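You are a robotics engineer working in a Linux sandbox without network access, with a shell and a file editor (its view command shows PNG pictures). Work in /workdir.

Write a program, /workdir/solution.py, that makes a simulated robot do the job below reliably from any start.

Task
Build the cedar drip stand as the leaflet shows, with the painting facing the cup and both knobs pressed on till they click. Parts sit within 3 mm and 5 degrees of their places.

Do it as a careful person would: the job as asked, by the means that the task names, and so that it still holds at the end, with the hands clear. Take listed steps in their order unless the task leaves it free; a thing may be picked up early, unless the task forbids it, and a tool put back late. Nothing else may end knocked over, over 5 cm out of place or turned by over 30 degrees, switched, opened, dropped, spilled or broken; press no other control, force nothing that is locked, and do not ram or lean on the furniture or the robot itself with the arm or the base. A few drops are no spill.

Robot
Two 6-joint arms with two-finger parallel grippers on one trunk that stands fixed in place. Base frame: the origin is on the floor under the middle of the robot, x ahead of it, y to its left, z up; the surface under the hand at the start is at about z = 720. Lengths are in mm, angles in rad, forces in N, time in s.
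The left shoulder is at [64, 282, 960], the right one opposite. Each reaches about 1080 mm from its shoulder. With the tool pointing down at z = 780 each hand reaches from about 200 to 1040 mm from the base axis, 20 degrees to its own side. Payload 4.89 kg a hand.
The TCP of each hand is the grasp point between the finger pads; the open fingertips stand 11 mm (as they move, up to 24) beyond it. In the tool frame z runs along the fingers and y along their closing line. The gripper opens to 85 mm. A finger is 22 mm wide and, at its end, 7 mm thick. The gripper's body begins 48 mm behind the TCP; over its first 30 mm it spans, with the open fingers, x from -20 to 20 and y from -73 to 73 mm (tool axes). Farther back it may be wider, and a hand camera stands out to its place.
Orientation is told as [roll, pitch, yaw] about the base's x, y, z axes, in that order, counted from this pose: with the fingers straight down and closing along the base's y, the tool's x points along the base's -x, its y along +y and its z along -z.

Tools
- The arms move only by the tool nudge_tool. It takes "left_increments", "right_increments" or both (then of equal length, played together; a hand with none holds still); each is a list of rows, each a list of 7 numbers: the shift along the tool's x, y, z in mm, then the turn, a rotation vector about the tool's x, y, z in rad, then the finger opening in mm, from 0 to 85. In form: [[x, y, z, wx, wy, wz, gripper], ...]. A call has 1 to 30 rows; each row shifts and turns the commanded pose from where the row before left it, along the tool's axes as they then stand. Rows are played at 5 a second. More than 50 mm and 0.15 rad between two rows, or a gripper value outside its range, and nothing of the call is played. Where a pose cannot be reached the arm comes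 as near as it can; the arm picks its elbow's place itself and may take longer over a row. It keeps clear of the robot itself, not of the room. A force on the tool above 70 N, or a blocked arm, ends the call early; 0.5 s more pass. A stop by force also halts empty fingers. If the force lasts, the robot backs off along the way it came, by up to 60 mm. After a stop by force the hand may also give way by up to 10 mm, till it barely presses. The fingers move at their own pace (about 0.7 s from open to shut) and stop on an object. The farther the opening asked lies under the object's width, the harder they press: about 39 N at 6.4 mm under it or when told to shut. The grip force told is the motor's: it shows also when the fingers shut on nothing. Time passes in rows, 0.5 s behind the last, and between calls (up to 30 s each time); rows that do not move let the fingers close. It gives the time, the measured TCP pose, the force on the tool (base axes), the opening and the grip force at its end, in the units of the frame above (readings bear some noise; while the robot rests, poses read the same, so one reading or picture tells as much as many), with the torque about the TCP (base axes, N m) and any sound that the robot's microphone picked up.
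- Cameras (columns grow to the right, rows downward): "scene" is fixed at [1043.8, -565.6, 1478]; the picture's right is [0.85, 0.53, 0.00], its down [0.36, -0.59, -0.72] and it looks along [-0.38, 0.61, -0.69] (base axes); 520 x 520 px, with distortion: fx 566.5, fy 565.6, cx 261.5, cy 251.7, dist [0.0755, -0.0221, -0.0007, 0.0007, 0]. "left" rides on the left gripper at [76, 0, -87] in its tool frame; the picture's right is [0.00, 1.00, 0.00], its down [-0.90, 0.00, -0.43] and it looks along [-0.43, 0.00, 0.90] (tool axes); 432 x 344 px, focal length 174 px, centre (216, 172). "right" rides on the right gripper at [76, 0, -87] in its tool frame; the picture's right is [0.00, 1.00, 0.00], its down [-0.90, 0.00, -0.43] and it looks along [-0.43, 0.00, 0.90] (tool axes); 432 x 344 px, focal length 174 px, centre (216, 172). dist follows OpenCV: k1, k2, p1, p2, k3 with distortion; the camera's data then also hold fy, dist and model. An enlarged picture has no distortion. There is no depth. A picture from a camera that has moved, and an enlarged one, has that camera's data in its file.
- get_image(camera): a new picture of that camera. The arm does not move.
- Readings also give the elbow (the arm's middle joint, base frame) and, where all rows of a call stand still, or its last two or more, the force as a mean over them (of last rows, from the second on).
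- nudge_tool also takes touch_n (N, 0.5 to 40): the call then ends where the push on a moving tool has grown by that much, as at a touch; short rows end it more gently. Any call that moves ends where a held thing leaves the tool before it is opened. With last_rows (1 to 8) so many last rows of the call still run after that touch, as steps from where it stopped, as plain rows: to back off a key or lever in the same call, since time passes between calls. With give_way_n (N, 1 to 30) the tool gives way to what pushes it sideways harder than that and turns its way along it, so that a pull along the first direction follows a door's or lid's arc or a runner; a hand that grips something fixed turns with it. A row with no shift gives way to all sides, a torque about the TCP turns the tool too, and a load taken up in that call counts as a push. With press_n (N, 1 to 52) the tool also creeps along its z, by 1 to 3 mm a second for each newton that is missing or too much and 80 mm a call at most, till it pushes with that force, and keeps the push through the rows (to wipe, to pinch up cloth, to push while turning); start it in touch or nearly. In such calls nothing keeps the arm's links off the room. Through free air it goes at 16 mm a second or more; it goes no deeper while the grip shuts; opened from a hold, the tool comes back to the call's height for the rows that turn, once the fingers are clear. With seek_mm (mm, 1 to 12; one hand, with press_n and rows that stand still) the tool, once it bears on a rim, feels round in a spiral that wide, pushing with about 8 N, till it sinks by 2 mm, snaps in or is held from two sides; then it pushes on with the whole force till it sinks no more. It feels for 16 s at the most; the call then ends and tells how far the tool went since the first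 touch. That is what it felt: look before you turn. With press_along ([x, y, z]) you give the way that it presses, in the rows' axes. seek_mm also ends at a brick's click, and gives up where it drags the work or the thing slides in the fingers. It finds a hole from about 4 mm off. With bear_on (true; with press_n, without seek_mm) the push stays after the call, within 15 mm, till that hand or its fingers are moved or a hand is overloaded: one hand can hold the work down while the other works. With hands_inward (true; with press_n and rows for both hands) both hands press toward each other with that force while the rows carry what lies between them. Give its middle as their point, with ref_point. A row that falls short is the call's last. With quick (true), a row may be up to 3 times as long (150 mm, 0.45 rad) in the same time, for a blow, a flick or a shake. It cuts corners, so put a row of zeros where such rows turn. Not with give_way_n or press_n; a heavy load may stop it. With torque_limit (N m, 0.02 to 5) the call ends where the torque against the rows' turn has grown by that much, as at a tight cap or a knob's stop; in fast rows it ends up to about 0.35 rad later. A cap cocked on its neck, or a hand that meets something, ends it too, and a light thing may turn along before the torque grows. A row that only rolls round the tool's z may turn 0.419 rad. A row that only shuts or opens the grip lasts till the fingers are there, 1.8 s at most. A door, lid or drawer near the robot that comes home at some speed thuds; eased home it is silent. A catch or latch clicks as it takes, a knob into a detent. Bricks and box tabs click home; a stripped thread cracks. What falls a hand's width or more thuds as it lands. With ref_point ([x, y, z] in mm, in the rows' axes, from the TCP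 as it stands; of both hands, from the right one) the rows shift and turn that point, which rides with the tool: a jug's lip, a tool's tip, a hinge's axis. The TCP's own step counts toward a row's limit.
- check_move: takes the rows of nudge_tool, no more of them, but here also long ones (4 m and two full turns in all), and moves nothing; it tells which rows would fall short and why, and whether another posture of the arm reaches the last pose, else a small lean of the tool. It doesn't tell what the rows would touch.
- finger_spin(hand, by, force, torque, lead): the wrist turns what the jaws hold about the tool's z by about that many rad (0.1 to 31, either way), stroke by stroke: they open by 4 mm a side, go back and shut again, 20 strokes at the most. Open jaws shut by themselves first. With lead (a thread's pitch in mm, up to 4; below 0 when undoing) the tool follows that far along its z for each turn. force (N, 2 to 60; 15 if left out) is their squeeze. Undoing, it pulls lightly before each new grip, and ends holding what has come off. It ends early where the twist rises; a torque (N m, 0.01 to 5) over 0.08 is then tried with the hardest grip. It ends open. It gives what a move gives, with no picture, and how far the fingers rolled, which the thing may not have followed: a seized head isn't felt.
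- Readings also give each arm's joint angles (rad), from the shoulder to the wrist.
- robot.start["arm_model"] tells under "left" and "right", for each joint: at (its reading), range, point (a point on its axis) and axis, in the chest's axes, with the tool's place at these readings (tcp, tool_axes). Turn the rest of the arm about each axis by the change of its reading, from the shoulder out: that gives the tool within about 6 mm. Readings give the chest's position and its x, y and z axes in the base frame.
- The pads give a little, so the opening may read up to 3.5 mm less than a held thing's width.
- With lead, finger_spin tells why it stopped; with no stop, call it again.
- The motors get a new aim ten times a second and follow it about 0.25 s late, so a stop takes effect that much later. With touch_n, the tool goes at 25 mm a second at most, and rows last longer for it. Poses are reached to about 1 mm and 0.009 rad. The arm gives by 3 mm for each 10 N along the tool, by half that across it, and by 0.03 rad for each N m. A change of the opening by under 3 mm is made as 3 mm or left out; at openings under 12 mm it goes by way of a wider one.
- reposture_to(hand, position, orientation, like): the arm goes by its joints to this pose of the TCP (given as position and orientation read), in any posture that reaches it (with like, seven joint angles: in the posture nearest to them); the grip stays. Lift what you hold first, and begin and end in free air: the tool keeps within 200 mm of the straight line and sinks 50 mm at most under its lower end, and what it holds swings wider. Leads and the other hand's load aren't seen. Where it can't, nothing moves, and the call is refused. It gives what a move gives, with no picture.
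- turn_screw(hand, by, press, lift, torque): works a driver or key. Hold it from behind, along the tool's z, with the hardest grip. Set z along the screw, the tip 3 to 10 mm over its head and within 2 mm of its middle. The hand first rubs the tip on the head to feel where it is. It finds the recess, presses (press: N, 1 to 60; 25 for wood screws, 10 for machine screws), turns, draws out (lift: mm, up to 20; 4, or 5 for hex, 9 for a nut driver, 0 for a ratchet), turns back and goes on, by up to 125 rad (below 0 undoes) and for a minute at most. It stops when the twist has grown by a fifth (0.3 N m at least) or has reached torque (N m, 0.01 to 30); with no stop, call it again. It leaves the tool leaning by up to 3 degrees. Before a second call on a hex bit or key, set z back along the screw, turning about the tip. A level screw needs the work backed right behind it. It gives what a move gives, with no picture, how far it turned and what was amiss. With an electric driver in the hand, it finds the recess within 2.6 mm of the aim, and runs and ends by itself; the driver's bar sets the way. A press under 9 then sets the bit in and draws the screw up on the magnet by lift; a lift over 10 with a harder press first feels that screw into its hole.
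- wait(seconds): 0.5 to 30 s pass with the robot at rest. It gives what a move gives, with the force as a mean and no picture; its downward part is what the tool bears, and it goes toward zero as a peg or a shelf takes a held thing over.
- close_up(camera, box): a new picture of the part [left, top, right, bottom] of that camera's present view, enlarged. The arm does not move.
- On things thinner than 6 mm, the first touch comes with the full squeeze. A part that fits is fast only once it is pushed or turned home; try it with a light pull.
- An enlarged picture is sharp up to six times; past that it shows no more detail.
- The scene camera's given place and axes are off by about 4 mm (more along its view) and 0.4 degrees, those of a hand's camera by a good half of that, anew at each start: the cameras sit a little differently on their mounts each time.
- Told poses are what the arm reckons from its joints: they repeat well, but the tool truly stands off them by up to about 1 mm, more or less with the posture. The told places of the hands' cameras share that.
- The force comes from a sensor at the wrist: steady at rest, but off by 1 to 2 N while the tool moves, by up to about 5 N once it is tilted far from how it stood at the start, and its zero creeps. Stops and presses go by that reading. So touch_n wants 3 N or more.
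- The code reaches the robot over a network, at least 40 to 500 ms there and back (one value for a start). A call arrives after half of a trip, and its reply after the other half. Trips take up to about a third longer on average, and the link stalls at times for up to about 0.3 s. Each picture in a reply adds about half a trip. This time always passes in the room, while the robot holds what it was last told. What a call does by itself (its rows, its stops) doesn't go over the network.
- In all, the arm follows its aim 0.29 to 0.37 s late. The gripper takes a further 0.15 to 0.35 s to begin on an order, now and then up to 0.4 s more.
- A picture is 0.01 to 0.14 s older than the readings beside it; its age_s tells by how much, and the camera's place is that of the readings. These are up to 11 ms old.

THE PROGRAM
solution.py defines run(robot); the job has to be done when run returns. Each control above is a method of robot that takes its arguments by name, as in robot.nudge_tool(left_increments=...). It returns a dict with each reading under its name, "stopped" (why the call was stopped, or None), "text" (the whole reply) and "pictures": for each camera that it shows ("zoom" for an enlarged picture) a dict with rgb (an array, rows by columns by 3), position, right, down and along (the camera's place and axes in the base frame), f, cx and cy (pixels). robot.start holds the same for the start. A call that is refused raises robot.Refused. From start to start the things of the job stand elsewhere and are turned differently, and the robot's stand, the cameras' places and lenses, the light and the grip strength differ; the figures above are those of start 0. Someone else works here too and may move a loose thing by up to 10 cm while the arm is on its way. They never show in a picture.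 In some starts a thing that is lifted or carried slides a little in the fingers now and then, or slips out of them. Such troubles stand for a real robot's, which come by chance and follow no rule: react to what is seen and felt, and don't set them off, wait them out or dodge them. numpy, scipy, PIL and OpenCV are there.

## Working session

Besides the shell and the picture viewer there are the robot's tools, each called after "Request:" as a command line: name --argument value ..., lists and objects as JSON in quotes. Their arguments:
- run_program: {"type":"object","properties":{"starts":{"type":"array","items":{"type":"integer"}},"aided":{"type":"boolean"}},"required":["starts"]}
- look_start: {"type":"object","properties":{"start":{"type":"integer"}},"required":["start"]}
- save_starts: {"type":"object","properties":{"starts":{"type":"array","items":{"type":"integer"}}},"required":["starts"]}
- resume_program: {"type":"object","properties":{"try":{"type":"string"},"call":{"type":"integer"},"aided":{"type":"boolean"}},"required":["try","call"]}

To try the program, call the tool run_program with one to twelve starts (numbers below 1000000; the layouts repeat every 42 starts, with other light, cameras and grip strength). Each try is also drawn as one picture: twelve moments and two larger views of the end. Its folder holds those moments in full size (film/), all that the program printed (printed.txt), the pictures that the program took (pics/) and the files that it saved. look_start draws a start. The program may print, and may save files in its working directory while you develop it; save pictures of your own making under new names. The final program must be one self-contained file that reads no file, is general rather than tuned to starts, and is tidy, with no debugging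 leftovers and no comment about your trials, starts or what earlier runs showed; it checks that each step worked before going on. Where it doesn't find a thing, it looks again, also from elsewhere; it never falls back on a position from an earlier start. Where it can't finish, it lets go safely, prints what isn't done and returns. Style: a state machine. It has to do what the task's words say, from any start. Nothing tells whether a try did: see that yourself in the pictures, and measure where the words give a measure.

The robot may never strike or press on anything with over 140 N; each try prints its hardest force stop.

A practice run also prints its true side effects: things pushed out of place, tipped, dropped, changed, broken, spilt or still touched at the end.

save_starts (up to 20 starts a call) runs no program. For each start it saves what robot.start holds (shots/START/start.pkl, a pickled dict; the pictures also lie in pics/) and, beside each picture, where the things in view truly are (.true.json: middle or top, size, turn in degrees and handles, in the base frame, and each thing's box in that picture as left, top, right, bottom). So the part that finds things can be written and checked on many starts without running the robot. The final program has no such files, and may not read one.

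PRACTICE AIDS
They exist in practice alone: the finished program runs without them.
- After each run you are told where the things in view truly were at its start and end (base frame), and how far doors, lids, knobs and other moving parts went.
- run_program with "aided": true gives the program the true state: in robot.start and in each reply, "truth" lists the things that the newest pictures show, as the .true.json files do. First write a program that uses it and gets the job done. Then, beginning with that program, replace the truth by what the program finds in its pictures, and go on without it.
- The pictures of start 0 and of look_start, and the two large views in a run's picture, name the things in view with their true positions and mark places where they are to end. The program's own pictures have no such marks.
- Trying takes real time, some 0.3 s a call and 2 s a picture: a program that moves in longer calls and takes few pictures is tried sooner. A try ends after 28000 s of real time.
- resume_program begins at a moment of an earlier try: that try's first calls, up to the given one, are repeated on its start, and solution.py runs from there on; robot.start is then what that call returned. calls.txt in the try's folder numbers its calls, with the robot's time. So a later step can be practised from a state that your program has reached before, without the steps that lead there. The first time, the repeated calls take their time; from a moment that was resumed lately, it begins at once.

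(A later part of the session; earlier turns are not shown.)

Request:
run_program --starts '[1,3,7,8,10,11]' --aided true

```text
start 1: the program ran to its end; ended at 40 s after 24 calls; force stops 0; side effects: none; picture: runs/020_start1/film.png
truly, at the start (base frame, mm): cedar stand base middle [719.0, 74.0, 732.0], turned 105.0 degrees; grooved post middle [714.0, -245.0, 756.0], turned 91.0 degrees; grooved post middle [713.0, -182.0, 756.0], turned 91.0 degrees; painted panel middle [641.0, -94.0, 788.0], turned -179.0 degrees; little blue cup middle [580.0, 465.0, 753.0], turned -83.0 degrees; cedar top board middle [765.0, 327.0, 747.0], turned 91.0 degrees; new coffee sock middle [605.0, 286.0, 786.0], turned -179.0 degrees; dark knob middle [738.0, -107.0, 740.0], turned -163.0 degrees; dark knob middle [852.0, 52.0, 732.0], turned -17.0 degrees; sock board middle [695.0, 326.0, 769.0], turned 91.0 degrees; post board middle [702.0, -164.0, 735.0], turned 91.0 degrees; drip stand leaflet middle [447.0, 78.0, 853.0], turned 91.0 degrees
truly, at the end (base frame, mm): cedar stand base middle [719.0, 74.0, 732.0], turned 105.0 degrees; grooved post middle [714.0, -245.0, 756.0], turned 91.0 degrees; grooved post middle [713.0, -182.0, 756.0], turned 91.0 degrees; painted panel middle [641.0, -94.0, 788.0], turned -179.0 degrees; little blue cup middle [580.0, 465.0, 753.0], turned -83.0 degrees; cedar top board middle [765.0, 327.0, 747.0], turned 91.0 degrees; new coffee sock middle [605.0, 286.0, 786.0], turned -179.0 degrees; dark knob middle [738.0, -107.0, 740.0], turned -163.0 degrees; dark knob middle [852.0, 52.0, 732.0], turned -17.0 degrees
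part)), None)
                       ~~~~~~~~~~~~^^^^^^
  File "solution.py", line 1727, in guesses
    found = rated(found + [(0.3, bench.seats(part)[0])] * bool(part.grasped))
                                 ~~~~~~~~~~~^^^^^^
  File "solution.py", line 1346, in seats
    return [(self.base.T if self.base.done else self.site) @ part.seat @ at(0, 0, 0, spin) for spin in part.kind.spins]
            ~~~~~~~~~~~~~~~~~~~~~~~~~~~~~~~~~~~~~~~~~~~~~~~^~~~~~~~~~~
ValueError: matmul: Input operand 0 does not have enough dimensions (has 0, gufunc core with signature (n?,k),(k,m?)->(n?,m?) requires 1)

start 3: the program ran to its end; ended at 42 s after 24 calls; force stops 0; side effects: none; picture: runs/020_start3/film.png
truly, at the start (base frame, mm): cedar stand base middle [847.0, 25.0, 732.0], turned 71.0 degrees; grooved post middle [787.0, -306.0, 756.0], turned 90.0 degrees; grooved post middle [788.0, -243.0, 756.0], turned 90.0 degrees; painted panel middle [718.0, -153.0, 788.0], turned 180.0 degrees; little blue cup middle [549.0, 435.0, 749.0], turned -11.0 degrees; cedar top board middle [851.0, 266.0, 747.0], turned 90.0 degrees; new coffee sock middle [690.0, 228.0, 786.0], turned 180.0 degrees; dark knob middle [815.0, -133.0, 740.0], turned -53.0 degrees; dark knob middle [1018.0, -196.0, 732.0], turned -31.0 degrees; sock board middle [781.0, 266.0, 769.0], turned 90.0 degrees; post board middle [778.0, -224.0, 735.0], turned 90.0 degrees; white collecting cup middle [485.0, -445.0, 745.0], turned 90.0 degrees; drip stand leaflet middle [528.0, 23.0, 853.0], turned 90.0 degrees
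truly, at the end (base frame, mm): cedar stand base middle [847.0, 25.0, 732.0], turned 71.0 degrees; grooved post middle [787.0, -306.0, 756.0], turned 90.0 degrees; grooved post middle [788.0, -243.0, 756.0], turned 90.0 degrees; painted panel middle [718.0, -153.0, 788.0], turned 180.0 degrees; little blue cup middle [549.0, 435.0, 749.0], turned -11.0 degrees; cedar top board middle [851.0, 266.0, 747.0], turned 90.0 degrees; new coffee sock middle [690.0, 228.0, 786.0], turned 180.0 degrees; dark knob middle [815.0, -133.0, 740.0], turned -53.0 degrees; dark knob middle [1018.0, -196.0, 732.0], turned -31.0 degrees
part)), None)
                       ~~~~~~~~~~~~^^^^^^
  File "solution.py", line 1727, in guesses
    found = rated(found + [(0.3, bench.seats(part)[0])] * bool(part.grasped))
                                 ~~~~~~~~~~~^^^^^^
  File "solution.py", line 1346, in seats
    return [(self.base.T if self.base.done else self.site) @ part.seat @ at(0, 0, 0, spin) for spin in part.kind.spins]
            ~~~~~~~~~~~~~~~~~~~~~~~~~~~~~~~~~~~~~~~~~~~~~~~^~~~~~~~~~~
ValueError: matmul: Input operand 0 does not have enough dimensions (has 0, gufunc core with signature (n?,k),(k,m?)->(n?,m?) requires 1)

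start 7: the program ran to its end; ended at 51 s after 24 calls; force stops 0; side effects: none; picture: runs/020_start7/film.png
truly, at the start (base frame, mm): cedar stand base middle [855.0, -55.0, 732.0], turned 163.0 degrees; grooved post middle [846.0, -392.0, 756.0], turned 90.0 degrees; grooved post middle [846.0, -329.0, 756.0], turned 90.0 degrees; painted panel middle [775.0, -240.0, 788.0], turned 180.0 degrees; little blue cup middle [783.0, 317.0, 754.0], turned -172.0 degrees; cedar top board middle [905.0, 180.0, 747.0], turned 90.0 degrees; new coffee sock middle [745.0, 141.0, 786.0], turned -180.0 degrees; dark knob middle [890.0, -240.0, 744.0], turned 90.0 degrees; dark knob middle [1037.0, -278.0, 732.0], turned -22.0 degrees; drip stand leaflet middle [584.0, -65.0, 853.0], turned 90.0 degrees; sock board middle [835.0, 180.0, 769.0], turned 90.0 degrees; white collecting cup middle [535.0, -545.0, 745.0], turned 90.0 degrees; post board middle [835.0, -310.0, 735.0], turned 90.0 degrees
truly, at the end (base frame, mm): cedar stand base middle [855.0, -55.0, 732.0], turned 163.0 degrees; grooved post middle [846.0, -392.0, 756.0], turned 90.0 degrees; grooved post middle [846.0, -329.0, 756.0], turned 90.0 degrees; painted panel middle [775.0, -240.0, 788.0], turned 180.0 degrees; little blue cup middle [783.0, 317.0, 754.0], turned -172.0 degrees; cedar top board middle [905.0, 180.0, 747.0], turned 90.0 degrees; new coffee sock middle [745.0, 141.0, 786.0], turned -180.0 degrees; dark knob middle [890.0, -240.0, 744.0], turned 90.0 degrees; dark knob middle [1037.0, -278.0, 732.0], turned -22.0 degrees
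truly, parts that move: corn mill crank turns from 0 (shut) to 360 (open) degrees: -0 at the start, -0 to -0 on the way, -0 at the end
part)), None)
                       ~~~~~~~~~~~~^^^^^^
  File "solution.py", line 1727, in guesses
    found = rated(found + [(0.3, bench.seats(part)[0])] * bool(part.grasped))
                                 ~~~~~~~~~~~^^^^^^
  File "solution.py", line 1346, in seats
    return [(self.base.T if self.base.done else self.site) @ part.seat @ at(0, 0, 0, spin) for spin in part.kind.spins]
            ~~~~~~~~~~~~~~~~~~~~~~~~~~~~~~~~~~~~~~~~~~~~~~~^~~~~~~~~~~
ValueError: matmul: Input operand 0 does not have enough dimensions (has 0, gufunc core with signature (n?,k),(k,m?)->(n?,m?) requires 1)

start 8: the program ran to its end; ended at 42 s after 24 calls; force stops 0; side effects: none; picture: runs/020_start8/film.png
truly, at the start (base frame, mm): cedar stand base middle [788.0, -53.0, 732.0], turned 91.0 degrees; grooved post middle [825.0, -360.0, 756.0], turned 91.0 degrees; grooved post middle [823.0, -297.0, 756.0], turned 91.0 degrees; painted panel middle [751.0, -209.0, 788.0], turned -179.0 degrees; little blue cup middle [557.0, 332.0, 749.0], turned 32.0 degrees; cedar top board middle [873.0, 213.0, 747.0], turned 91.0 degrees; new coffee sock middle [713.0, 171.0, 786.0], turned -179.0 degrees; dark knob middle [858.0, -186.0, 740.0], turned -14.0 degrees; dark knob middle [945.0, -92.0, 732.0], turned 70.0 degrees; white collecting cup middle [485.0, -495.0, 745.0], turned 90.0 degrees; sock board middle [803.0, 212.0, 769.0], turned 91.0 degrees; drip stand leaflet middle [556.0, -38.0, 853.0], turned 91.0 degrees
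truly, at the end (base frame, mm): cedar stand base middle [788.0, -53.0, 732.0], turned 91.0 degrees; grooved post middle [825.0, -360.0, 756.0], turned 91.0 degrees; grooved post middle [823.0, -297.0, 756.0], turned 91.0 degrees; painted panel middle [751.0, -209.0, 788.0], turned -179.0 degrees; little blue cup middle [557.0, 332.0, 749.0], turned 32.0 degrees; cedar top board middle [873.0, 213.0, 747.0], turned 91.0 degrees; new coffee sock middle [713.0, 171.0, 786.0], turned -179.0 degrees; dark knob middle [858.0, -186.0, 740.0], turned -14.0 degrees; dark knob middle [945.0, -92.0, 732.0], turned 70.0 degrees
truly, parts that move: corn mill crank turns from 0 (shut) to 360 (open) degrees: -0 at the start, -0 to -0 on the way, -0 at the end
part)), None)
                       ~~~~~~~~~~~~^^^^^^
  File "solution.py", line 1727, in guesses
    found = rated(found + [(0.3, bench.seats(part)[0])] * bool(part.grasped))
                                 ~~~~~~~~~~~^^^^^^
  File "solution.py", line 1346, in seats
    return [(self.base.T if self.base.done else self.site) @ part.seat @ at(0, 0, 0, spin) for spin in part.kind.spins]
            ~~~~~~~~~~~~~~~~~~~~~~~~~~~~~~~~~~~~~~~~~~~~~~~^~~~~~~~~~~
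ValueError: matmul: Input operand 0 does not have enough dimensions (has 0, gufunc core with signature (n?,k),(k,m?)->(n?,m?) requires 1)

start 10: the program ran to its end; ended at 43 s after 24 calls; force stops 0; side effects: none; picture: runs/020_start10/film.png
truly, at the start (base frame, mm): cedar stand base middle [691.0, -24.0, 732.0], turned 11.0 degrees; grooved post middle [695.0, -342.0, 756.0], turned 90.0 degrees; grooved post middle [695.0, -279.0, 756.0], turned 90.0 degrees; painted panel middle [625.0, -190.0, 788.0], turned 180.0 degrees; little blue cup middle [568.0, 326.0, 757.0], turned -102.0 degrees; cedar top board middle [755.0, 230.0, 747.0], turned 90.0 degrees; new coffee sock middle [595.0, 191.0, 786.0], turned 180.0 degrees; dark knob middle [759.0, -225.0, 740.0], turned -16.0 degrees; dark knob middle [912.0, -179.0, 732.0], turned -14.0 degrees; drip stand leaflet middle [434.0, -15.0, 853.0], turned 90.0 degrees; post board middle [685.0, -260.0, 735.0], turned 90.0 degrees; sock board middle [685.0, 230.0, 769.0], turned 90.0 degrees
truly, at the end (base frame, mm): cedar stand base middle [691.0, -24.0, 732.0], turned 11.0 degrees; grooved post middle [695.0, -342.0, 756.0], turned 90.0 degrees; grooved post middle [695.0, -279.0, 756.0], turned 90.0 degrees; painted panel middle [625.0, -190.0, 788.0], turned 180.0 degrees; little blue cup middle [568.0, 326.0, 757.0], turned -102.0 degrees; cedar top board middle [755.0, 230.0, 747.0], turned 90.0 degrees; new coffee sock middle [595.0, 191.0, 786.0], turned 180.0 degrees; dark knob middle [759.0, -225.0, 740.0], turned -16.0 degrees; dark knob middle [912.0, -179.0, 732.0], turned -14.0 degrees
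truly, parts that move: corn mill crank turns from 0 (shut) to 360 (open) degrees: -0 at the start, -0 to -0 on the way, -0 at the end
part)), None)
                       ~~~~~~~~~~~~^^^^^^
  File "solution.py", line 1727, in guesses
    found = rated(found + [(0.3, bench.seats(part)[0])] * bool(part.grasped))
                                 ~~~~~~~~~~~^^^^^^
  File "solution.py", line 1346, in seats
    return [(self.base.T if self.base.done else self.site) @ part.seat @ at(0, 0, 0, spin) for spin in part.kind.spins]
            ~~~~~~~~~~~~~~~~~~~~~~~~~~~~~~~~~~~~~~~~~~~~~~~^~~~~~~~~~~
ValueError: matmul: Input operand 0 does not have enough dimensions (has 0, gufunc core with signature (n?,k),(k,m?)->(n?,m?) requires 1)

start 11: the program ran to its end; ended at 40 s after 24 calls; force stops 0; side effects: none; picture: runs/020_start11/film.png
truly, at the start (base frame, mm): cedar stand base middle [790.0, 36.0, 732.0], turned 90.0 degrees; grooved post middle [779.0, -299.0, 756.0], turned 92.0 degrees; grooved post middle [777.0, -236.0, 756.0], turned 92.0 degrees; painted panel middle [703.0, -150.0, 788.0], turned -178.0 degrees; little blue cup middle [539.0, 467.0, 749.0], turned 173.0 degrees; cedar top board middle [816.0, 275.0, 747.0], turned 92.0 degrees; new coffee sock middle [657.0, 229.0, 786.0], turned -178.0 degrees; dark knob middle [790.0, -167.0, 740.0], turned -113.0 degrees; dark knob middle [838.0, -82.0, 733.0], turned 53.0 degrees; sock board middle [746.0, 272.0, 769.0], turned 92.0 degrees; drip stand leaflet middle [505.0, 17.0, 853.0], turned 92.0 degrees; post board middle [766.0, -218.0, 735.0], turned 92.0 degrees; white collecting cup middle [435.0, -445.0, 745.0], turned 90.0 degrees
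truly, at the end (base frame, mm): cedar stand base middle [790.0, 36.0, 732.0], turned 90.0 degrees; grooved post middle [779.0, -299.0, 756.0], turned 92.0 degrees; grooved post middle [777.0, -236.0, 756.0], turned 92.0 degrees; painted panel middle [703.0, -150.0, 788.0], turned -178.0 degrees; little blue cup middle [539.0, 467.0, 749.0], turned 173.0 degrees; cedar top board middle [816.0, 275.0, 747.0], turned 92.0 degrees; new coffee sock middle [657.0, 229.0, 786.0], turned -178.0 degrees; dark knob middle [790.0, -167.0, 740.0], turned -113.0 degrees; dark knob middle [838.0, -82.0, 733.0], turned 53.0 degrees
part)), None)
                       ~~~~~~~~~~~~^^^^^^
  File "solution.py", line 1727, in guesses
    found = rated(found + [(0.3, bench.seats(part)[0])] * bool(part.grasped))
                                 ~~~~~~~~~~~^^^^^^
  File "solution.py", line 1346, in seats
    return [(self.base.T if self.base.done else self.site) @ part.seat @ at(0, 0, 0, spin) for spin in part.kind.spins]
            ~~~~~~~~~~~~~~~~~~~~~~~~~~~~~~~~~~~~~~~~~~~~~~~^~~~~~~~~~~
ValueError: matmul: Input operand 0 does not have enough dimensions (has 0, gufunc core with signature (n?,k),(k,m?)->(n?,m?) requires 1)
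```

```bash
cd /workdir && cat src/70_lookout.py
```

```text
# ---------------------------------------------------------------- looking

WAYS = np.array([about(EZ, azimuth) @ about(EY, -height) @ EX
                 for azimuth in range(0, 360, 20) for height in (18, 32, 46, 60, 74)])
ROUND_AXES = [EZ, -EZ] + [about(EZ, yaw) @ about(EY, tilt) @ EZ
                          for tilt, step in ((86, 24), (45, 45), (130, 45)) for yaw in range(0, 360, step)]


class Sight:
    """A piece of the scene, given by points around it, and the subjects to be seen in it."""

    def __init__(self, points, border, subjects):
        self.points, self.border, self.subjects = points, border, subjects
        self.centre = (points.min(0) + points.max(0)) / 2
        self.radius = np.linalg.norm(points - self.centre, axis=1).max() + border
        self.distance = max(185.0, 2.2 * self.radius + 20)
        self.seen = [[s.visible(self.centre + self.distance * way, self.centre, self.radius) for s in subjects]
                     for way in WAYS]
        self.plenty = 0.75 * np.max([[len(points) for points in row] for row in self.seen], 0) + 1

    def worth(self, eye, counts, taken):
        """From 0 to 1, what a view from the eye adds to those already taken."""
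        value = np.sqrt(np.minimum(np.array(counts) / self.plenty, 1).prod())
        for view in taken:
            value *= ramp(np.linalg.norm(np.cross(unit(eye - self.centre), unit(view.eye - self.centre))), 0.25, 0.85)
        return value

    def worth_of(self, view, taken):
        counts = [view.shows(s.visible(view.eye, self.centre, self.radius)).sum() for s in self.subjects]
        return self.worth(view.eye, counts, taken)


class Lookout:
    """Takes the hands' cameras about, and finds and measures things with them."""

    def __init__(self, bench):
        self.bench, self.overview, self.table = bench, [], None
        self.fresh, self.shift, self.liking = False, np.zeros(3), np.ones(len(WAYS))

    def vary(self):
        """Look from other places than before."""
        self.shift, self.liking = RANDOM.uniform(-1, 1, 3) * (50, 60, 0), RANDOM.uniform(0.55, 1, len(WAYS))

    def picture(self, arm, sight=None):
        view = arm.picture(sight.points, sight.border) if sight else arm.picture()
        view.screens = view.screens + self.bench.other(arm).solids()
        return view

    def survey(self, arms):
        """Wide pictures of the whole table from above."""
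        self.overview, self.fresh = [], True
        for arm in arms:
            self.bench.park(arm)
            arm.set_fingers(FULL_OPEN)
        for arm in arms:
            side, views = np.sign(arm.kinematics.foot[1]), []
            for x, y, lean in ((570, 420, -6), (800, 330, -8), (740, 60, -5)):
                T = pose(about(EY, -lean) @ DOWN, vec(x, y * side, 1075) + self.shift)
                q = arm.kinematics.joints(T)
                if q is not None and arm.room(q, FULL_OPEN, self.bench.obstacles(arm)) > 10:
                    self.bench.travel(arm, [q])
                    if not arm.calibrated:
                        arm.calibrate()
                    views.append(self.picture(arm))
            cast = colour_cast(views) if views else np.zeros(2)
            arm.tint = arm.tint + cast
            for view in views:
                view.balance(cast)
            self.overview += views
            self.bench.park(arm)

    def find_fixtures(self):
        """Find the trays and the collecting cup; tells whether that worked."""
        bench, views = self.bench, self.overview
        field = np.maximum(level_map(views, "grey", TABLE + TRAY_HEIGHT), level_map(views, "cedar", TABLE + 30))
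        pair = TRAY.solids.placed(at(0, 245, 0)) + TRAY.solids.placed(at(0, -245, 0))
        best = None
        for _, T in footprints(field, pair, at(0, 0, TABLE + TRAY_HEIGHT), range(-15, 16, 3), True, 4):
            fits = [fit(TRAY, T @ at(0, y, 0), views, (14, 14, 1), (0.2, 0.2, 3)) for y in (-245, 245)]
            if not best or sum(f.share for f in fits) > sum(f.share for f in best):
                best = fits
        if not best or not all(f.good for f in best):
            return False
        bench.furnish([at(*f.T[:2, 3], TABLE + TRAY_HEIGHT, yaw_of(f.T)) for f in best])
        away = bench.fixtures.distances(np.insert(CELLS, 2, TABLE + 5, 1)).min(0).reshape(GRID.shape[:2])
        self.table = (abs(GRID - bench.middle[:2, 3] - (22, 8)) < (378, 540)).all(-1)
        bench.bare_wood = ndimage.uniform_filter(level_map(views, "wood", TABLE) * self.table, 25)
        field = level_map(views, "grey", TABLE + 48) * (away > 20)
        for _, T in footprints(field, BOWL.solids, at(0, 0, TABLE), [0], self.table, 4):
            found = fit(BOWL, T, views, (16, 16, 2), 0.5)
            if found.good:
                bench.fixtures += BOWL.solids.placed(found.T).grown(4)
        return True

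    def spots_of(self, kind, others):
        """(Score, pose) for the places where the wide pictures show a round part's colour and size."""
        found, radius = [], kind.corners[:, 0].max()
        decks = [part for part in self.bench.parts if part.done and part.kind.deck is not None]
        for floor, weight in [(TABLE + 2, 1.0)] + [(part.T[2, 3] + part.kind.deck, 0.6) for part in decks]:
            field = level_map(self.overview, kind.colour, floor + radius, others.grown(-2))
            region = self.table
            if weight < 1:
                region = self.bench.stand_space().distances(np.insert(CELLS, 2, floor, 1)).reshape(field.shape) < 0
            found += [(weight * score, pose(p=vec(*place, floor + radius) - kind.middle))
                      for score, place in blobs(field, radius, 4 * round(0.36 * radius + 1), region, 12)]
        return found

    def traces_of(self, kind, others, lies, count):
        """(Score, pose) for the places where the wide pictures show a part's colour and outline."""
        found = []
        for T in lies:
            heights = apply(T, kind.corners)[:, 2]
            level = heights.max() - 4 if np.ptp(heights) < 45 else heights.mean()
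            field = level_map(self.overview, kind.colour, level, others.grown(-2)) * self.table
            traces = footprints(field, kind.shape.solids, T, range(0, 360, 8), self.table, 40)
            found += [pair for pair in traces if others.room(moved_balls(pair[1], kind.balls[::3])) > -22][:count]
        return found

    def level_traces(self, kind, others):
        lies = [kind.grounded(rest[:3, :3], TABLE + height) for rest in kind.rests for height in (4, 18)]
        return sorted(self.traces_of(kind, others, lies, 14), key=lambda pair: -pair[0])[:14]

    def leaning_traces(self, kind, others):
        lies = [kind.grounded(about(axis, tilt) @ rest[:3, :3], TABLE + 4)
                for rest in kind.rests for axis in (EX, EY) for tilt in (22, -45, 68)]
        return self.traces_of(kind, others, lies, 4)

    def find_stand(self):
        """Find the stand anew in the wide pictures, whole or by its base alone."""
        bench, stand = self.bench, self.bench.stand()
        found = bench.subject(bench.base).fit(self.overview, (4, 4, 1), (0.3, 0.3, 2), np.zeros(3))
        if found.share < 0.5:
            loose = bench.things([part for part in bench.parts if part.done])
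            traces = self.level_traces(bench.base.kind, loose)
            starts = [at(*T[:2, 3], stand.T[2, 3], yaw_of(T) + flip) for _, T in traces for flip in (0, 180)]
            found = max((Subject(shape, stand.T, loose).fit(self.overview, (10, 10, 1), (0.3, 0.3, 5), np.zeros(3),
                                                            [stand.T] + starts)
                         for shape in (stand.shape, BASE)), key=Fit.worth)
        if not found.good:
            raise Setback("the stand is not found")
        if max(gap(found.T, stand.T)) > 4:
            bench.move_stand(at(*found.T[:2, 3], stand.T[2, 3], yaw_of(found.T)))

    def strike_off(self, views, shift):
        """Count as not built in, and return, the parts that these views ought to show and do not."""
        parts = [part for part in self.bench.parts[1:] if part.done and part.kind.colour == "cedar"]
        fits = [self.bench.subject(part).fit(views, shift, 0.5, part.kind.middle) for part in parts]
        gone = [part for part, found in zip(parts, fits) if found.count > 50 and found.share < 0.27]
        for part in gone:
            part.done = False
        return gone

    def place_parts(self, parts):
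        """Note where the wide pictures suggest that these parts lie."""
        for part in parts:
            part.T = None if part.kind.round else part.T
        for part in sorted(parts, key=lambda p: p.kind.round):
            part.T = next(iter(self.guesses(part)), None)

    def guesses(self, part, thorough=False):
        """Poses in which the part may lie, by the wide pictures, the likeliest first."""
        bench, kind = self.bench, part.kind
        others = bench.things([part])
        taken = sum((p.solids() for p in bench.parts if p.T is not None and p is not part), bench.bounds)

        def rated(found):
            found = [pair for pair in found if taken.distances(apply(pair[1], kind.middle[None])).min() > 1]
            if kind.round:
                return found
            fits = [(score, fit(kind.shape, T, self.overview, 8.0, 6.0, others, kind.middle)) for score, T in found]
            return [(score / 4 + f.share * ramp(f.count, -400, 500), f.T) for score, f in fits if f.share > 0.25]

        found = [(0.8, bench.trays[tray] @ T) for tray, T in kind.stores]
        found += [] if part.T is None else [(1.0, part.T)]
        found = rated(found + [(0.3, bench.seats(part)[0])] * bool(part.grasped))
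        if kind.round:
            found += rated(self.spots_of(kind, others))
        for traces in () if kind.round else (self.level_traces, self.leaning_traces):
            if thorough or all(score < 0.7 for score, _ in found):
                found += rated(traces(kind, others))
        poses = []
        for _, T in sorted(found, key=lambda pair: -pair[0]):
            if all(np.linalg.norm(apply(T, kind.middle) - apply(P, kind.middle)) > 22 for P in poses):
                poses.append(T)
        return poses[:4]

    def viewpoints(self, arm, sight, taken, elevation, keep_off):
        """Joints from which the arm's camera adds to the views taken, the best first."""
        other, obstacles = self.bench.other(arm).solids(), self.bench.obstacles(arm) + keep_off
        liking = self.liking * np.exp(-((np.degrees(np.arcsin(WAYS[:, 2])) - elevation) / 55) ** 2)

        def worth(i, scale, seen):
            eye = sight.centre + scale * sight.distance * WAYS[i]
            seen = seen or [s.visible(eye, sight.centre, sight.radius) for s in sight.subjects]
            return liking[i] * sight.worth(eye, [(~other.hide(eye, points)).sum() for points in seen], taken) + 1e-6

        costs = -np.log([worth(i, 1.0, seen) for i, seen in enumerate(sight.seen)])
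        found = [(3.0, None)]
        for i, scale in itertools.product(np.argsort(costs), (1.0, 1.3, 1.7)):
            least, options = found[:3][-1][0] - 0.6 * np.log(scale) - costs[i], []
            for roll, above in itertools.product(range(0, 360, 30), (16, 28)) if least > 0 else ():
                R = frame(-WAYS[i], -EZ) @ about(EZ, roll) @ about(EX, -above)
                q = arm.kinematics.joints(pose(R, sight.centre + scale * sight.distance * WAYS[i]) @ inv(arm.mount), 12)
                if q is not None:
                    options.append((0.1 * abs(q - arm.joints).max() + above / 300, q))
            for cost, q in sorted(options, key=lambda option: option[0]):
                if cost < least and arm.room(q, arm.opening, obstacles) > 18:
                    found.append((cost + 0.6 * np.log(scale) - np.log(worth(i, scale, None)), q))
                    found.sort(key=lambda option: option[0])
                    break
        return [q for cost, q in found[:3] if cost < 3.0]

    def two_views(self, sight, movers, elevation, keep_off=Solids(), anew=False):
        """Pictures of the sight from two sides, from where the cameras are if that will do."""
        views = []
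        for arm in [] if anew else self.bench.arms:
            if np.linalg.norm(arm.T[:3, 3] - sight.centre) < 1.8 * sight.distance and arm.sees(sight.centre):
                view = self.picture(arm, sight)
                if sight.worth_of(view, views) > 0.45:
                    views.append(view)
        for arm in movers:
            while len(views) < 2:
                places = self.viewpoints(arm, sight, views, elevation, keep_off)
                if not places:
                    break
                self.bench.travel(arm, places, keep_off=keep_off)
                views.append(self.picture(arm, sight))
        if not views:
            raise Setback("no camera finds a place to look from")
        return views

    def examine(self, part, guess):
        """Look at a part closely from two sides; tells whether it is there, and notes its pose."""
        bench, kind = self.bench, part.kind
        part.T, middle = guess, apply(guess, kind.middle)
        arms = sorted(bench.arms, key=lambda arm: np.linalg.norm(middle - arm.kinematics.foot))
        bench.park(arms[1])
        subject = bench.subject(part)
        views = self.two_views(Sight(apply(guess, kind.corners), 16.0, [subject]), arms, 52.0)
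        if kind.round:
            turns = [guess[:3, :3]] + [frame(axis, vec(0.1, 0.2, 1)) for axis in ROUND_AXES]
            centres = middle, thickest(views, kind.colour, middle)
            starts = [pose(R, centre - R @ kind.middle) for R in turns for centre in centres]
            found = subject.fit(views, kind.middle[2] / 5 + 2, (14, 14, 0.1), kind.middle, starts)
        else:
            found = subject.fit(views, 9.0, 7.0, kind.middle, [guess @ twin for twin in kind.twins])
        part.T = kind.levelled(found.T) if found.good else None
        return part.T is not None

    def anchor(self, views, centre, shift, without=None):
        """Set each view right by the stand that it shows; returns those for which that worked."""
        bench, stand = self.bench, self.bench.stand(without)
        pivot = apply(inv(stand.T), centre)
        fits = [stand.fit([view], (shift, shift, 0.5), (0.25, 0.25, shift / 3), pivot) for view in views]
        kept = [(view, found) for view, found in zip(views, fits) if found.good]
        if kept:
            surest = max((found for _, found in kept), key=Fit.worth).T
            T = at(0, 0, stand.T[2, 3], yaw_of(surest))
            bench.move_stand(shifted(T, (apply(surest, pivot) - apply(T, pivot)) * (1, 1, 0)))
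        for view, found in kept:
            view.T = bench.base.T @ inv(found.T) @ view.T
        return [view for view, _ in kept]
```

```bash
cd /workdir && cat src/60_bench.py
```

```text
# ---------------------------------------------------------------- planning

APPROACH, STANDOFF = 55.0, 35.0
SHOULDER = np.eye(6)[1]
NO_LOAD = np.zeros((0, 4))


class Route:
    """The search for a free way of an arm, with its load, from where it is to a set of joints."""

    ROW = vec(0.05, 0.05, 0.06, 0.11, 0.11, 0.12)

    def __init__(self, arm, end, obstacles, load):
        self.arm, self.start, self.end = arm, arm.joints, end
        self.around = max(arm.opening, arm.grip), obstacles, load
        self.ends = [(arm.kinematics.chain(q)[0][:3, 3], arm.room(q, *self.around)) for q in (self.start, end)]

    def clear(self, q, margin):
        """Whether the arm keeps the margin here; near a tight end of the way it needs less."""
        point = self.arm.kinematics.chain(q)[0][:3, 3]
        needed = min(margin, *(room - 1.5 + 0.15 * np.linalg.norm(point - end) for end, room in self.ends))
        return point[0] > 300 and self.arm.room(q, *self.around) > needed

    def leg(self, a, b, density=1):
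        return np.linspace(a, b, density * (int((abs(b - a) / self.ROW).max()) + 1) + 1)[1:]

    def free(self, a, b, margin):
        return all(self.clear(q, margin) for q in RANDOM.permutation(self.leg(a, b, 2)))

    def rows(self, stations):
        """The joints row by row, with a halt at each corner."""
        return [q for a, b in zip(stations, stations[1:]) for q in (*self.leg(a, b), b)][:-1]

    def plain(self, margins):
        """Straight there, or with the arm lifted on the way; None where neither is free."""
        lifts = [(a, b) for lift in (0.02, 0.06, 0.13, 0.23, 0.36, 0.5)
                 for a, b in ((lift, lift / 8), (lift / 8, lift), (lift, lift))]
        ways = [[]] + [[self.start + a * SHOULDER, self.end + b * SHOULDER] for a, b in lifts]
        for margin, vias in itertools.product(margins, ways):
            stations = [self.start, *vias, self.end]
            if all(self.free(a, b, margin) for a, b in zip(stations, stations[1:])):
                return self.rows(stations)
        return None

    def winding(self, margin=10.0):
        """The shortest free way through stations that are strewn at random, or None."""
        kinematics, nodes = self.arm.kinematics, [self.start, self.end]
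        for share, spread in zip(RANDOM.uniform(-0.5, 1.5, 300).clip(0, 1), RANDOM.uniform(0.3, 4.0, 300)):
            q = self.start + share * (self.end - self.start) + spread * (RANDOM.normal(size=6) * self.ROW + 0.1 * SHOULDER)
            if kinematics.joints(kinematics.chain(q)[0]) is not None and self.clear(q, margin):
                nodes.append(q)
        lengths, known = np.linalg.norm((np.array(nodes)[:, None] - nodes) / self.ROW, axis=2) ** 1.15 + 4, set()
        for _ in range(500):
            before, way = csgraph.dijkstra(lengths, indices=1, return_predecessors=True)[1], [0]
            while way[-1] != 1 and before[way[-1]] >= 0:
                way.append(before[way[-1]])
            legs = sorted(set(zip(way, way[1:])) - known)
            blocked = next((leg for leg in legs if not self.free(nodes[leg[0]], nodes[leg[1]], margin) or known.add(leg)), None)
            if blocked is None:
                return self.rows([nodes[i] for i in way]) or None
            lengths[blocked] = lengths[blocked[::-1]] = 0
        return None


class Plan:
    """Which arm takes a part, by which grasp, and the pose in which it sets the part down.

    `mating` tells that the goal is in the stand, `final` that the part stays there.
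    """

    def __init__(self, arm, grasp, goal, cost, mating):
        self.arm, self.grasp, self.goal, self.cost = arm, grasp, goal, cost
        self.mating, self.final = mating, True


class Bench:
    """What stands on the table, and how the arms can get about among it."""

    def __init__(self, arms):
        self.arms = arms
        self.parts = leaflet_steps()
        self.base = self.parts[0]
        self.fixtures, self.bounds = Solids(), Solids.box((150, 1500), (-1200, 1200), (TABLE - 100, TABLE))
        self.middle, self.trays, self.bare_wood, self.site = None, [], None, None

    def furnish(self, trays):
        """Put in the two trays and what stands by them: rails, slot, holder and leaflet."""
        right, left = self.trays = sorted(trays, key=lambda T: T[1, 3])
        self.middle = raised(blend(right, left, 0.5), -TRAY_HEIGHT)
        self.fixtures = (TRAY.solids.placed(right) + TRAY.solids.placed(left)
                         + Solids.box((-47, -37), (-107, 7), (0, 8), right)
                         + Solids.box((62, 72), (-107, 7), (0, 8), right)
                         + Solids.box((-101, -19), (61, 79), (0, 10), right)
                         + Solids.box((10, 130), (-60, -52), (0, 12), left)
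                         + Solids.box((10, 130), (52, 60), (0, 12), left)
                         + Solids.box((-136, -44), (-111, -19), (0, HOLDER_HEIGHT), left)
                         + LEAFLET.solids.placed(self.middle @ at(-155, 0, 0)))
        self.bounds += Solids.box((-400, 700), (560, 1200), (0, 200), self.middle)
        self.bounds += Solids.box((-100, 700), (620, 1200), (0, 390), self.middle)

    def other(self, arm):
        return self.arms[1 - self.arms.index(arm)]

    def things(self, without=()):
        return sum((p.solids() for p in self.parts if p.T is not None and p not in without), self.fixtures)

    def obstacles(self, arm, without=(), parked=False):
        other = self.other(arm)
        theirs = other.solids_at(other.park, FULL_OPEN) if parked else other.solids()
        return self.bounds + self.things(without) + theirs.grown(25.0)

    def subject(self, part):
        return Subject(part.kind.shape, part.T, self.things([part]))

    def stand(self, without=None):
        """The cedar pieces that are built in so far, as one subject in the base's frame."""
        shape = Shape("cedar", 4.0)
        pieces = [p for p in self.parts if p.done and p.kind.colour == "cedar" and p is not without]
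        for part in pieces:
            shape.join(part.kind.shape, part.seat)
        return Subject(shape, self.base.T, self.things(pieces))

    def move_stand(self, T):
        for part in self.parts:
            if part.done:
                part.T = T @ part.seat

    def twins(self, part):
        return [p for p in self.parts if p.kind is part.kind and p is not part and not p.done]

    def seats(self, part):
        if part is self.base:
            return [self.site]
        return [(self.base.T if self.base.done else self.site) @ part.seat @ at(0, 0, 0, spin) for spin in part.kind.spins]

    def nearly_seated(self, part):
        """Whether the part has come to lie in its seat, as far as a first look can tell."""
        distance, degrees = min((gap(part.T, seat) for seat in self.seats(part)), key=sum)
        return distance < 7 and degrees < 12 and self.base.done

    def lift(self, part, T):
        """How far a part has to go straight up from T; more where it sticks in the stand."""
        seats = [self.base.T @ p.seat for p in self.parts[1:] if p.kind is part.kind and self.base.done]
        inside = [S[2, 3] - T[2, 3] + part.kind.entry + 25 for S in seats if np.hypot(*(S - T)[:2, 3]) < 15]
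        return max([part.kind.lift] + inside)

    def picks(self, part, T):
        """The (arm, grasp, cost) by which the part can be taken from T, the better grasps first."""
        obstacles, lift = [self.obstacles(arm, [part], parked=True) for arm in self.arms], self.lift(part, T)
        for grasp, (arm, around) in itertools.product(part.kind.grasps, zip(self.arms, obstacles)):
            G = T @ grasp.T
            if G[2, 2] > 0.05:
                continue
            cost = arm.ease([G, backed(G, APPROACH / 2), backed(G, APPROACH)], grasp.opening, around)
            hand = moved_balls(grasp.T, arm.balls_at(grasp.width)[1])
            if cost < np.inf and part.kind.shape.solids.room(hand) > -3.2:
                cost = max(cost, arm.ease([G, raised(G, lift / 2), raised(G, lift)], grasp.width, around))
                if cost < np.inf:
                    yield arm, grasp, grasp.cost + cost

    def placing(self, arm, grasp, P, height, obstacles):
        """The cost of coming down to the tool pose P from this height, letting go and backing off."""
        cost = arm.ease([P, backed(P, APPROACH / 2), backed(P, APPROACH)], grasp.opening, obstacles)
        if cost < np.inf:
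            way_down = [raised(P, h) for h in np.linspace(height, 0, 2 + int(height / 30))]
            cost = max(cost, arm.ease(way_down, grasp.width, obstacles))
        return cost + max(P[2, 2] + 0.6, 0)

    def plan(self, part, picks, goals, mating, enough=0.3):
        """The cheapest way found to bring the part to one of the goals, or None."""
        height = part.kind.entry + STANDOFF if mating else part.kind.lift
        obstacles = {arm: self.obstacles(arm, [part], parked=True) for arm in self.arms}
        best, known = Plan(None, None, None, np.inf, mating), {}
        for arm, grasp, cost in picks:
            if grasp.cost + enough > best.cost:
                break
            for goal in goals:
                P = goal @ grasp.T
                key = arm, (np.round(P * (50, 50, 50, 1)) + 0.0).tobytes()
                if key not in known:
                    known[key] = self.placing(arm, grasp, P, height, obstacles[arm])
                if cost + known[key] < best.cost:
                    best = Plan(arm, grasp, goal, cost + known[key], mating)
        return best if best.arm else None

    def direct(self, part, T, enough=0.3):
        """A plan that takes the part from T straight to its seat."""
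        return self.plan(part, self.picks(part, T), self.seats(part), part is not self.base, enough)

    def direct_or_twin(self, part, enough=0.3):
        """A direct plan, if need be after the part has changed roles with one of its kind."""
        def swap(twin):
            if part.kind.round:
                part.seat, twin.seat = twin.seat, part.seat
            else:
                part.T, twin.T = twin.T, part.T

        plan = self.direct(part, part.T, enough)
        for twin in self.twins(part):
            if not plan and twin.T is not None:
                swap(twin)
                plan = self.direct(part, part.T, enough)
                if not plan:
                    swap(twin)
        return plan

    def small_parts(self):
        return [part for part in self.parts if part.kind.round and part.T is not None and not part.done]

    def stand_space(self):
        return Solids.box((-85, 85), (-70, 70), (-20, 200), self.base.T if self.base.done else self.site)

    def on_the_site(self):
        """A small part that lies where the stand is to be built, or too near to be taken afterwards."""
        for part in [] if self.base.done else self.small_parts():
            if self.stand_space().distances(apply(part.T, part.kind.middle[None])).min() < 70:
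                return part
        return None

    def hindrance(self, part):
        """A small part without which this one could be built in."""
        for other in self.small_parts():
            if other is not part and gap(other.T, part.T)[0] < 250:
                T, other.T = other.T, None
                plan = self.direct(part, part.T, 0.6) or self.indirect(part)
                other.T = T
                if plan:
                    return other
        return None

    def free_spots(self, part):
        """Bare places on the table and the trays, away from the stand, the roomiest first."""
        flat = GRID[::6, ::6].reshape(-1, 2)
        level = np.where(self.bare_wood[::6, ::6].ravel() > 0.8, TABLE, np.nan)
        for tray in self.trays:
            edge = (abs(apply(inv(tray), np.insert(flat, 2, 0, 1))[:, :2]) - (155, 120)).max(1)
            level = np.where(edge < -45, TABLE + TRAY_HEIGHT, np.where(edge < 45, np.nan, level))
        spots = np.column_stack([flat, level])[np.isfinite(level)]
        away = (self.things([part]) + self.bounds + self.stand_space().grown(30)).distances(spots + EZ * 45)
        away = np.where(abs(away - 45) < 0.5, np.inf, away).min(0)
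        reach = np.min([np.hypot(*(spots - arm.kinematics.foot)[:, :2].T) for arm in self.arms], 0)
        worth = np.minimum(away, 130) - 0.3 * abs(reach - 620) - 0.04 * np.hypot(*(spots - part.T[:3, 3])[:, :2].T)
        chosen = []
        for i in np.argsort(-worth):
            if away[i] > 50 and all(np.linalg.norm(spots[i] - spot) > 80 for spot in chosen):
                chosen.append(spots[i])
        return chosen[:14]

    def stops(self, part, on_table=True):
        """Where the part can be set down to be taken anew, as (alike poses, mating)."""
        kind = part.kind
        if kind is KINDS["post"]:
            for twin in self.twins(part):
                yield self.seats(twin), True
        for spot, rest in itertools.product(self.free_spots(part) if on_table and kind is not KINDS["panel"] else [], kind.rests):
            centred = shifted(rest, -apply(rest, kind.middle) * (1, 1, 0))
            poses = [at(*spot, yaw) @ centred for yaw in range(0, 360, 15)]
            if kind.round and tilt_of(rest) < 1:
                yield poses, False
                continue
            around = self.things([part])
            for T in poses[::2]:
                if around.room(moved_balls(raised(T, 3), kind.balls)) > 2:
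                    yield [T], False

    def indirect(self, part, picks=None, on_table=True):
        """The first leg of a way by which the part is set down and taken anew, or None."""
        picks = picks or list(self.picks(part, part.T))
        for goals, mating in self.stops(part, on_table) if picks else []:
            first = self.plan(part, picks, goals, mating, 0.6)
            second = first and self.direct(part, part.kind.levelled(first.goal), 0.6)
            if second:
                first.final, first.cost = False, first.cost + second.cost + 1.0
                return first
        return None

    def sites(self):
        """Poses for the base between the trays, its front away from the right arm, the handiest first."""
        toward = self.middle[:3, 3] - self.arms[1].kinematics.foot
        handy = np.degrees(np.arctan2(toward[1], toward[0])) + 188 - yaw_of(self.middle)
        for swing, space in sorted(itertools.product(range(-40, 41, 8), (16, 44)), key=lambda o: abs(o[0]) + o[1] / 2):
            yaw = handy + swing
            depth = 85 * abs(np.cos(rad(yaw))) + 70 * abs(np.sin(rad(yaw)))
            yield self.middle @ at(depth + space - 155, 0, BASE_HEIGHT, yaw)

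    def rehearse(self, site, limit):
        """The cost of building the stand at this site, as far as it stays under the limit."""
        saved = [(part.T, part.done) for part in self.parts]
        lining = moved_balls(site, self.base.kind.balls)
        total = sum(1.0 for part in self.small_parts() if part.solids().room(lining) < 55)
        self.base.T, self.base.done = site, True
        for part in self.parts[1:]:
            if part.T is not None and part.kind is not KINDS["knob"] and total < limit:
                plan = self.direct_or_twin(part, 0.6) or self.indirect(part, on_table=False)
                total += plan.cost if plan else 3.0 if part.kind.round else 6.0
            part.T, part.done = site @ part.seat, True
        for part, (T, done) in zip(self.parts, saved):
            part.T, part.done = T, done
        return total

    def choose_site(self):
        """Settle where the stand is built, and which post goes first and into which mortise."""
        first, second = (part for part in self.parts if part.kind is KINDS["post"])
        options = itertools.product(self.sites(), itertools.permutations((first.seat, second.seat)),
                                    itertools.permutations((first.T, second.T)))
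        best, chosen = np.inf, None
        for option in options:
            site, (first.seat, second.seat), (first.T, second.T) = option
            cost = self.rehearse(site, best)
            if cost < best:
                best, chosen = cost - 0.2, option
        self.site, (first.seat, second.seat), (first.T, second.T) = chosen

    def travel(self, arm, ends, load=NO_LOAD, margins=(30.0, 14.0), keep_off=Solids()):
        """Bring an arm to the first of these sets of joints to which there is a free way."""
        obstacles = self.obstacles(arm) + keep_off
        routes = [Route(arm, q, obstacles, load) for q in ends if q is not None]
        ways = itertools.chain((route.plain(margins) for route in routes), (route.winding() for route in routes))
        joints = next(filter(None, ways), None)
        if joints is None:
            raise Setback(f"the {arm.name} arm finds no free way")
        if abs(joints[-1] - arm.joints).max() > 0.004:
            stopped = arm.play([arm.kinematics.chain(q)[0] for q in joints], step=49.0, angle=0.145)["stopped"]
            if stopped:
                raise Setback(f"the {arm.name} arm was stopped on its way: {stopped}")

    def go(self, arm, T, opening=None, *how):
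        """Travel to a pose; the fingers are first set to the opening, where there is room for that."""
        if opening is not None and arm.room(arm.joints, opening, self.obstacles(arm)) < 5:
            self.park(arm)
        if opening is not None:
            arm.set_fingers(opening)
        self.travel(arm, [arm.kinematics.joints(T, 0.0)], *how)
        if gap(arm.T, T)[0] > 8 and (arm.play([T], step=20.0)["stopped"] or gap(arm.T, T)[0] > 8):
            raise Setback(f"the {arm.name} arm falls short of its aim")

    def park(self, arm):
        self.travel(arm, [arm.park])
```

```bash
cd /workdir && cat src/50_parts.py
```

```text
# ---------------------------------------------------------------- the parts

class Grasp:
    """The tool's pose in a part's frame, with the width between the pads."""

    def __init__(self, T, width, cost, play):
        self.T, self.width, self.cost = T, width, cost
        self.opening = min(width + 2 * play, FULL_OPEN)


def grasps_at(point, toward, closing, width, depth, cost=0.0, play=8.0, low_camera=0.0):
    """A grasp, both ways round, whose pads meet the part at `point`, `depth` beyond the TCP."""
    axes = [frame(toward, side * closing) for side in (1, -1)]
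    return [Grasp(pose(R, point - depth * R[:, 2]), width, cost + low_camera * R[2, 0], play) for R in axes]


def slanted(azimuth, tilt):
    """Approach and closing directions for a tool that leans from the part's z toward the azimuth."""
    R = about(EZ, azimuth)
    return R @ about(EY, tilt) @ -EZ, R @ EY


def base_grasps():
    """By the outside of the ring, with the weight hanging along the closing line."""
    return grasps_at(vec(0, CUP_Y, 1), -EZ, EY, 2 * RING_RADIUS, fingertip(2 * RING_RADIUS), play=5.0)


def post_grasps():
    found = []
    for azimuth, tilt, height, out in itertools.product(
            (0, 90, 180, 270), (38, 46, 55, 70, 90, 110, 130), (135, 110, 70, 30), (4, 12)):
        cost = abs(tilt - 46) / 40 + out / 30 + abs(height - 110) / 100 + 2.0 * (height < 100)
        found += grasps_at(about(EZ, azimuth) @ vec(out, 0, height), *slanted(azimuth, tilt),
                           24.0 if azimuth % 180 else 40.0, 8.0, cost, 6.0, low_camera=0.2)
    return found


def panel_grasps():
    found = []
    for x, tilt in itertools.product((-16, 0, 16), (-30, -20, -10, 0, 10, 20, 30)):
        found += grasps_at(vec(x, 0, PANEL_HEIGHT), *slanted(0, tilt), 6.0, 0.0, abs(x) / 30 + abs(tilt) / 40)
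    return found


def cup_grasps():
    """Across it near the rim or the foot; failing that, by its wall."""
    found = []
    for azimuth, tilt in itertools.product(range(0, 360, 15), (0, 15, 30, 50, 70, 90, 110, 130, 155, 180)):
        height, depth = (52, 6.0) if tilt < 45 else (44, 10.0) if tilt < 100 else (14, 10.0)
        found += grasps_at(vec(0, 0, height), *slanted(azimuth, tilt), 50 + height / 8, depth, abs(tilt - 15) / 50)
        if tilt < 45:
            found += grasps_at(about(EZ, azimuth) @ vec(0, 25.6, CUP_HEIGHT), *slanted(azimuth, tilt), 4.5, 6.0, 3.0, 6.0)
    return found


def top_grasps():
    """One finger in the big hole and one on the edge, at the back, a side or the front."""
    found = []
    for azimuth, edge, cost in ((90, 94.0, 0.0), (0, 85.0, 0.3), (180, 85.0, 0.3), (270, 46.0, 0.8)):
        out = about(EZ, azimuth) @ EX
        for tilt, tips in itertools.product((-24, -12, 0, 12, 24), (-2.0, 5.0)):
            inner = np.sqrt(SOCK_HOLE_RADIUS ** 2 - (11 + abs(tilt) / 8) ** 2)
            toward = about(out, tilt) @ -EZ
            point = vec(0, CUP_Y, 7) + out * (inner + edge) / 2
            depth = fingertip(edge - inner) + (tips - 7) / np.cos(rad(tilt))
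            found += grasps_at(point, toward, out, edge - inner, depth, cost + abs(tilt) / 30 + (tips + 2) / 7, 6.0)
    return found


def knob_grasps():
    """Across it, deep or with the very fingertips; failing that, end to end or with the pads' sides."""
    found = []
    for azimuth, tilt in itertools.product(range(0, 360, 15), (0, 25, 50, 62, 75, 90, 110, 128, 155, 180)):
        slant, cost = slanted(azimuth, tilt), max(tilt - 65, 0) / 40
        if 45 < tilt < 135:
            found += grasps_at(vec(0, 0, 18), *slant, 24.0, 20.0 - 4.0 * np.sin(rad(tilt)) ** 4, cost, 6.5)
            found += grasps_at(vec(0, 0, 18), *slant, 24.0, 22.0, cost + 1.5, 4.0)
        else:
            found += grasps_at(vec(0, 0, 18), *slant, 24.0, 14.0, cost, 6.5)
            found += grasps_at(vec(0, 0, 18), *slant, 24.0, 19.0, cost + 1.5, 4.0)
        if tilt == 90:
            found += grasps_at(vec(0, 0, 16), slant[0], EZ, KNOB_HEIGHT, 18.0, 3.5, 5.0)
    return found + [Grasp(grasp.T @ at(x, 0, 0), grasp.width, grasp.cost + 2.0, 4.0)
                    for grasp in found[::2] + found[1::2] if grasp.cost >= 1.5 for x in (-6, 6)]


def sock_grasps():
    """Across the handle, from any side."""
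    found = []
    for tilt, roll, depth in itertools.product((-30, -15, 0, 20, 40, 60), range(-175, 180, 25), (14.0, 20.0)):
        toward, closing = (about(EY, roll) @ v for v in slanted(270, tilt))
        cost = abs(tilt - 10) / 60 + abs(roll) / 50 + (depth - 14) / 6
        found += grasps_at(vec(0, -70, 7), toward, closing, 14.0, depth, cost)
    return found


def corners(x, y, z):
    return np.array(list(itertools.product(x, y, z)), float)


class Kind:
    """What is known about one sort of part.

    colour  the material by which it is sought
    rests   the poses in which it can lie on a level surface at z = 0
    twins   moves of the part in its own frame that a first look cannot tell apart
    joint   points around the piece of it that goes into the stand
    entry   how far above its seat it first meets the stand
    lift    how far it is lifted straight up from where it lies
    spins   the turns about its axis with which it fits its seat alike
    deck    the height of its top face, if a small part could come to lie on that
    stores  the holders that the trays have for it, as (tray, pose on that tray)
    """

    def __init__(self, shape, colour, grasps, rests, twins, joint, entry, lift, spins=(0,), stores=(), deck=None):
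        self.shape, self.colour, self.rests, self.twins = shape, colour, rests, twins
        self.joint, self.entry, self.lift, self.spins, self.stores = joint, entry, lift, spins, stores
        self.round, self.deck = len(spins) > 2, deck
        self.grasps = sorted(grasps, key=lambda grasp: grasp.cost)
        self.balls = balls(shape.solids, 8)
        low, high = (self.balls[:, :3] - self.balls[:, 3:]).min(0), (self.balls[:, :3] + self.balls[:, 3:]).max(0)
        self.corners, self.middle = corners(*zip(low, high)), (low + high) / 2

    def grounded(self, R, floor):
        """The pose with this turn in which it touches the floor, its middle over the origin."""
        lowest = ((self.balls[:, :3] @ R.T)[:, 2] - self.balls[:, 3]).min()
        return pose(R, vec(0, 0, floor - lowest) - R @ self.middle * (1, 1, 0))

    def levelled(self, T):
        """A round part's pose with its spin chosen so that its y axis points up where it lies."""
        if not self.round:
            return T
        return pose(frame(T[:3, 2], EZ if 25 < tilt_of(T) < 155 else EY), T[:3, 3])


def turned_about(point, R):
    return pose(R, point - R @ point)


def on_its_side(height, tilt=90.0, spin=0.0):
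    return pose(about(EX, tilt) @ about(EZ, spin), (0, 0, height))


def resting(up, height):
    """The pose in which this direction of a part points up."""
    return pose(frame(up, EY).T, (0, 0, height))


SAME, HALF_TURN, ALL_ROUND = np.eye(4), at(0, 0, 0, 180), range(0, 360, 15)
END_FOR_END = turned_about(vec(0, 0, POST_LENGTH / 2), about(EX, 180))
QUARTER_TURNS = [turned_about(vec(0, 0, PANEL_HEIGHT / 2), about(EY, angle)) for angle in range(0, 360, 90)]
KINDS = {
    "base": Kind(BASE, "cedar", base_grasps(), [at(0, 0, BASE_HEIGHT)], [SAME, HALF_TURN],
                 corners((-85, 85), (-70, 70), (0,)), 0.0, 6.0, deck=0.0),
    "post": Kind(POST, "cedar", post_grasps(), [on_its_side(20), on_its_side(12, spin=90)],
                 [SAME, HALF_TURN, END_FOR_END, END_FOR_END @ HALF_TURN],
                 corners((-12, 12), (-20, 20), (-TENON_LENGTH, 12)), TENON_LENGTH, 50.0,
                 stores=[(0, pose(frame(-EX, -EZ), (94, y, 28))) for y in (-19, -82)]),
    "panel": Kind(PANEL, "pale", panel_grasps(), [on_its_side(3)], QUARTER_TURNS[:2] + [T @ HALF_TURN for T in QUARTER_TURNS[:2]],
                  corners((-66, 66), (-12, 12), (0, 25)), POST_LENGTH, 35.0, stores=[(0, at(-60, 70, 0, 180))]),
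    "cup": Kind(CUP, "enamel", cup_grasps(), [SAME, on_its_side(24.7, 86.5)], [SAME],
                corners((-30, 30), (-30, 30), (0, 50)), RING_HEIGHT, 40.0, ALL_ROUND),
    "top": Kind(TOP, "cedar", top_grasps(), [SAME], [SAME],
                corners((-75, 75), (0, 40), (0, TOP_THICKNESS)), PIN_LENGTH, 35.0, stores=[(1, at(70, 0, 12, 90))],
                deck=TOP_THICKNESS),
    "knob": Kind(KNOB, "dark", knob_grasps(), [SAME, on_its_side(11.2, 86.0)], [SAME],
                 corners((-14, 14), (-14, 14), (0, KNOB_HEIGHT)), PIN_LENGTH - TOP_THICKNESS, 35.0, ALL_ROUND),
    "sock": Kind(SOCK, "pale", sock_grasps(),
                 [resting((side * 0.87, 0.36, 0.35), 35.4) for side in (1, -1)] + [resting((0, -0.06, -1), 8.3)],
                 [at(0, 0, 0, yaw) for yaw in range(0, 360, 20)],
                 corners((-38, 38), (-88, 38), (0, 10)), SOCK_DEPTH, SOCK_DEPTH + 22,
                 stores=[(1, at(-90, -65, HOLDER_HEIGHT, 180))]),
}


class Part:
    """One part: its seat in the base's frame, where it is, and whether it is built in."""

    def __init__(self, name, kind, seat):
        self.name, self.kind, self.seat = name, KINDS[kind], seat
        self.T, self.done, self.grasped, self.excused = None, False, 0, 0

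    def solids(self):
        return self.kind.shape.solids.placed(self.T)


def leaflet_steps():
    """The parts in the order in which the leaflet builds them in."""
    deck = POST_LENGTH + TOP_THICKNESS
    return [Part("base", "base", SAME),
            Part("first post", "post", at(-POST_X, POST_Y, 0)),
            Part("second post", "post", at(POST_X, POST_Y, 0, 180)),
            Part("panel", "panel", at(0, POST_Y, 0)),
            Part("cup", "cup", at(0, CUP_Y, 0)),
            Part("top board", "top", at(0, 0, POST_LENGTH)),
            Part("first knob", "knob", at(-POST_X, POST_Y, deck)),
            Part("second knob", "knob", at(POST_X, POST_Y, deck)),
            Part("sock", "sock", at(0, CUP_Y, deck))]
```

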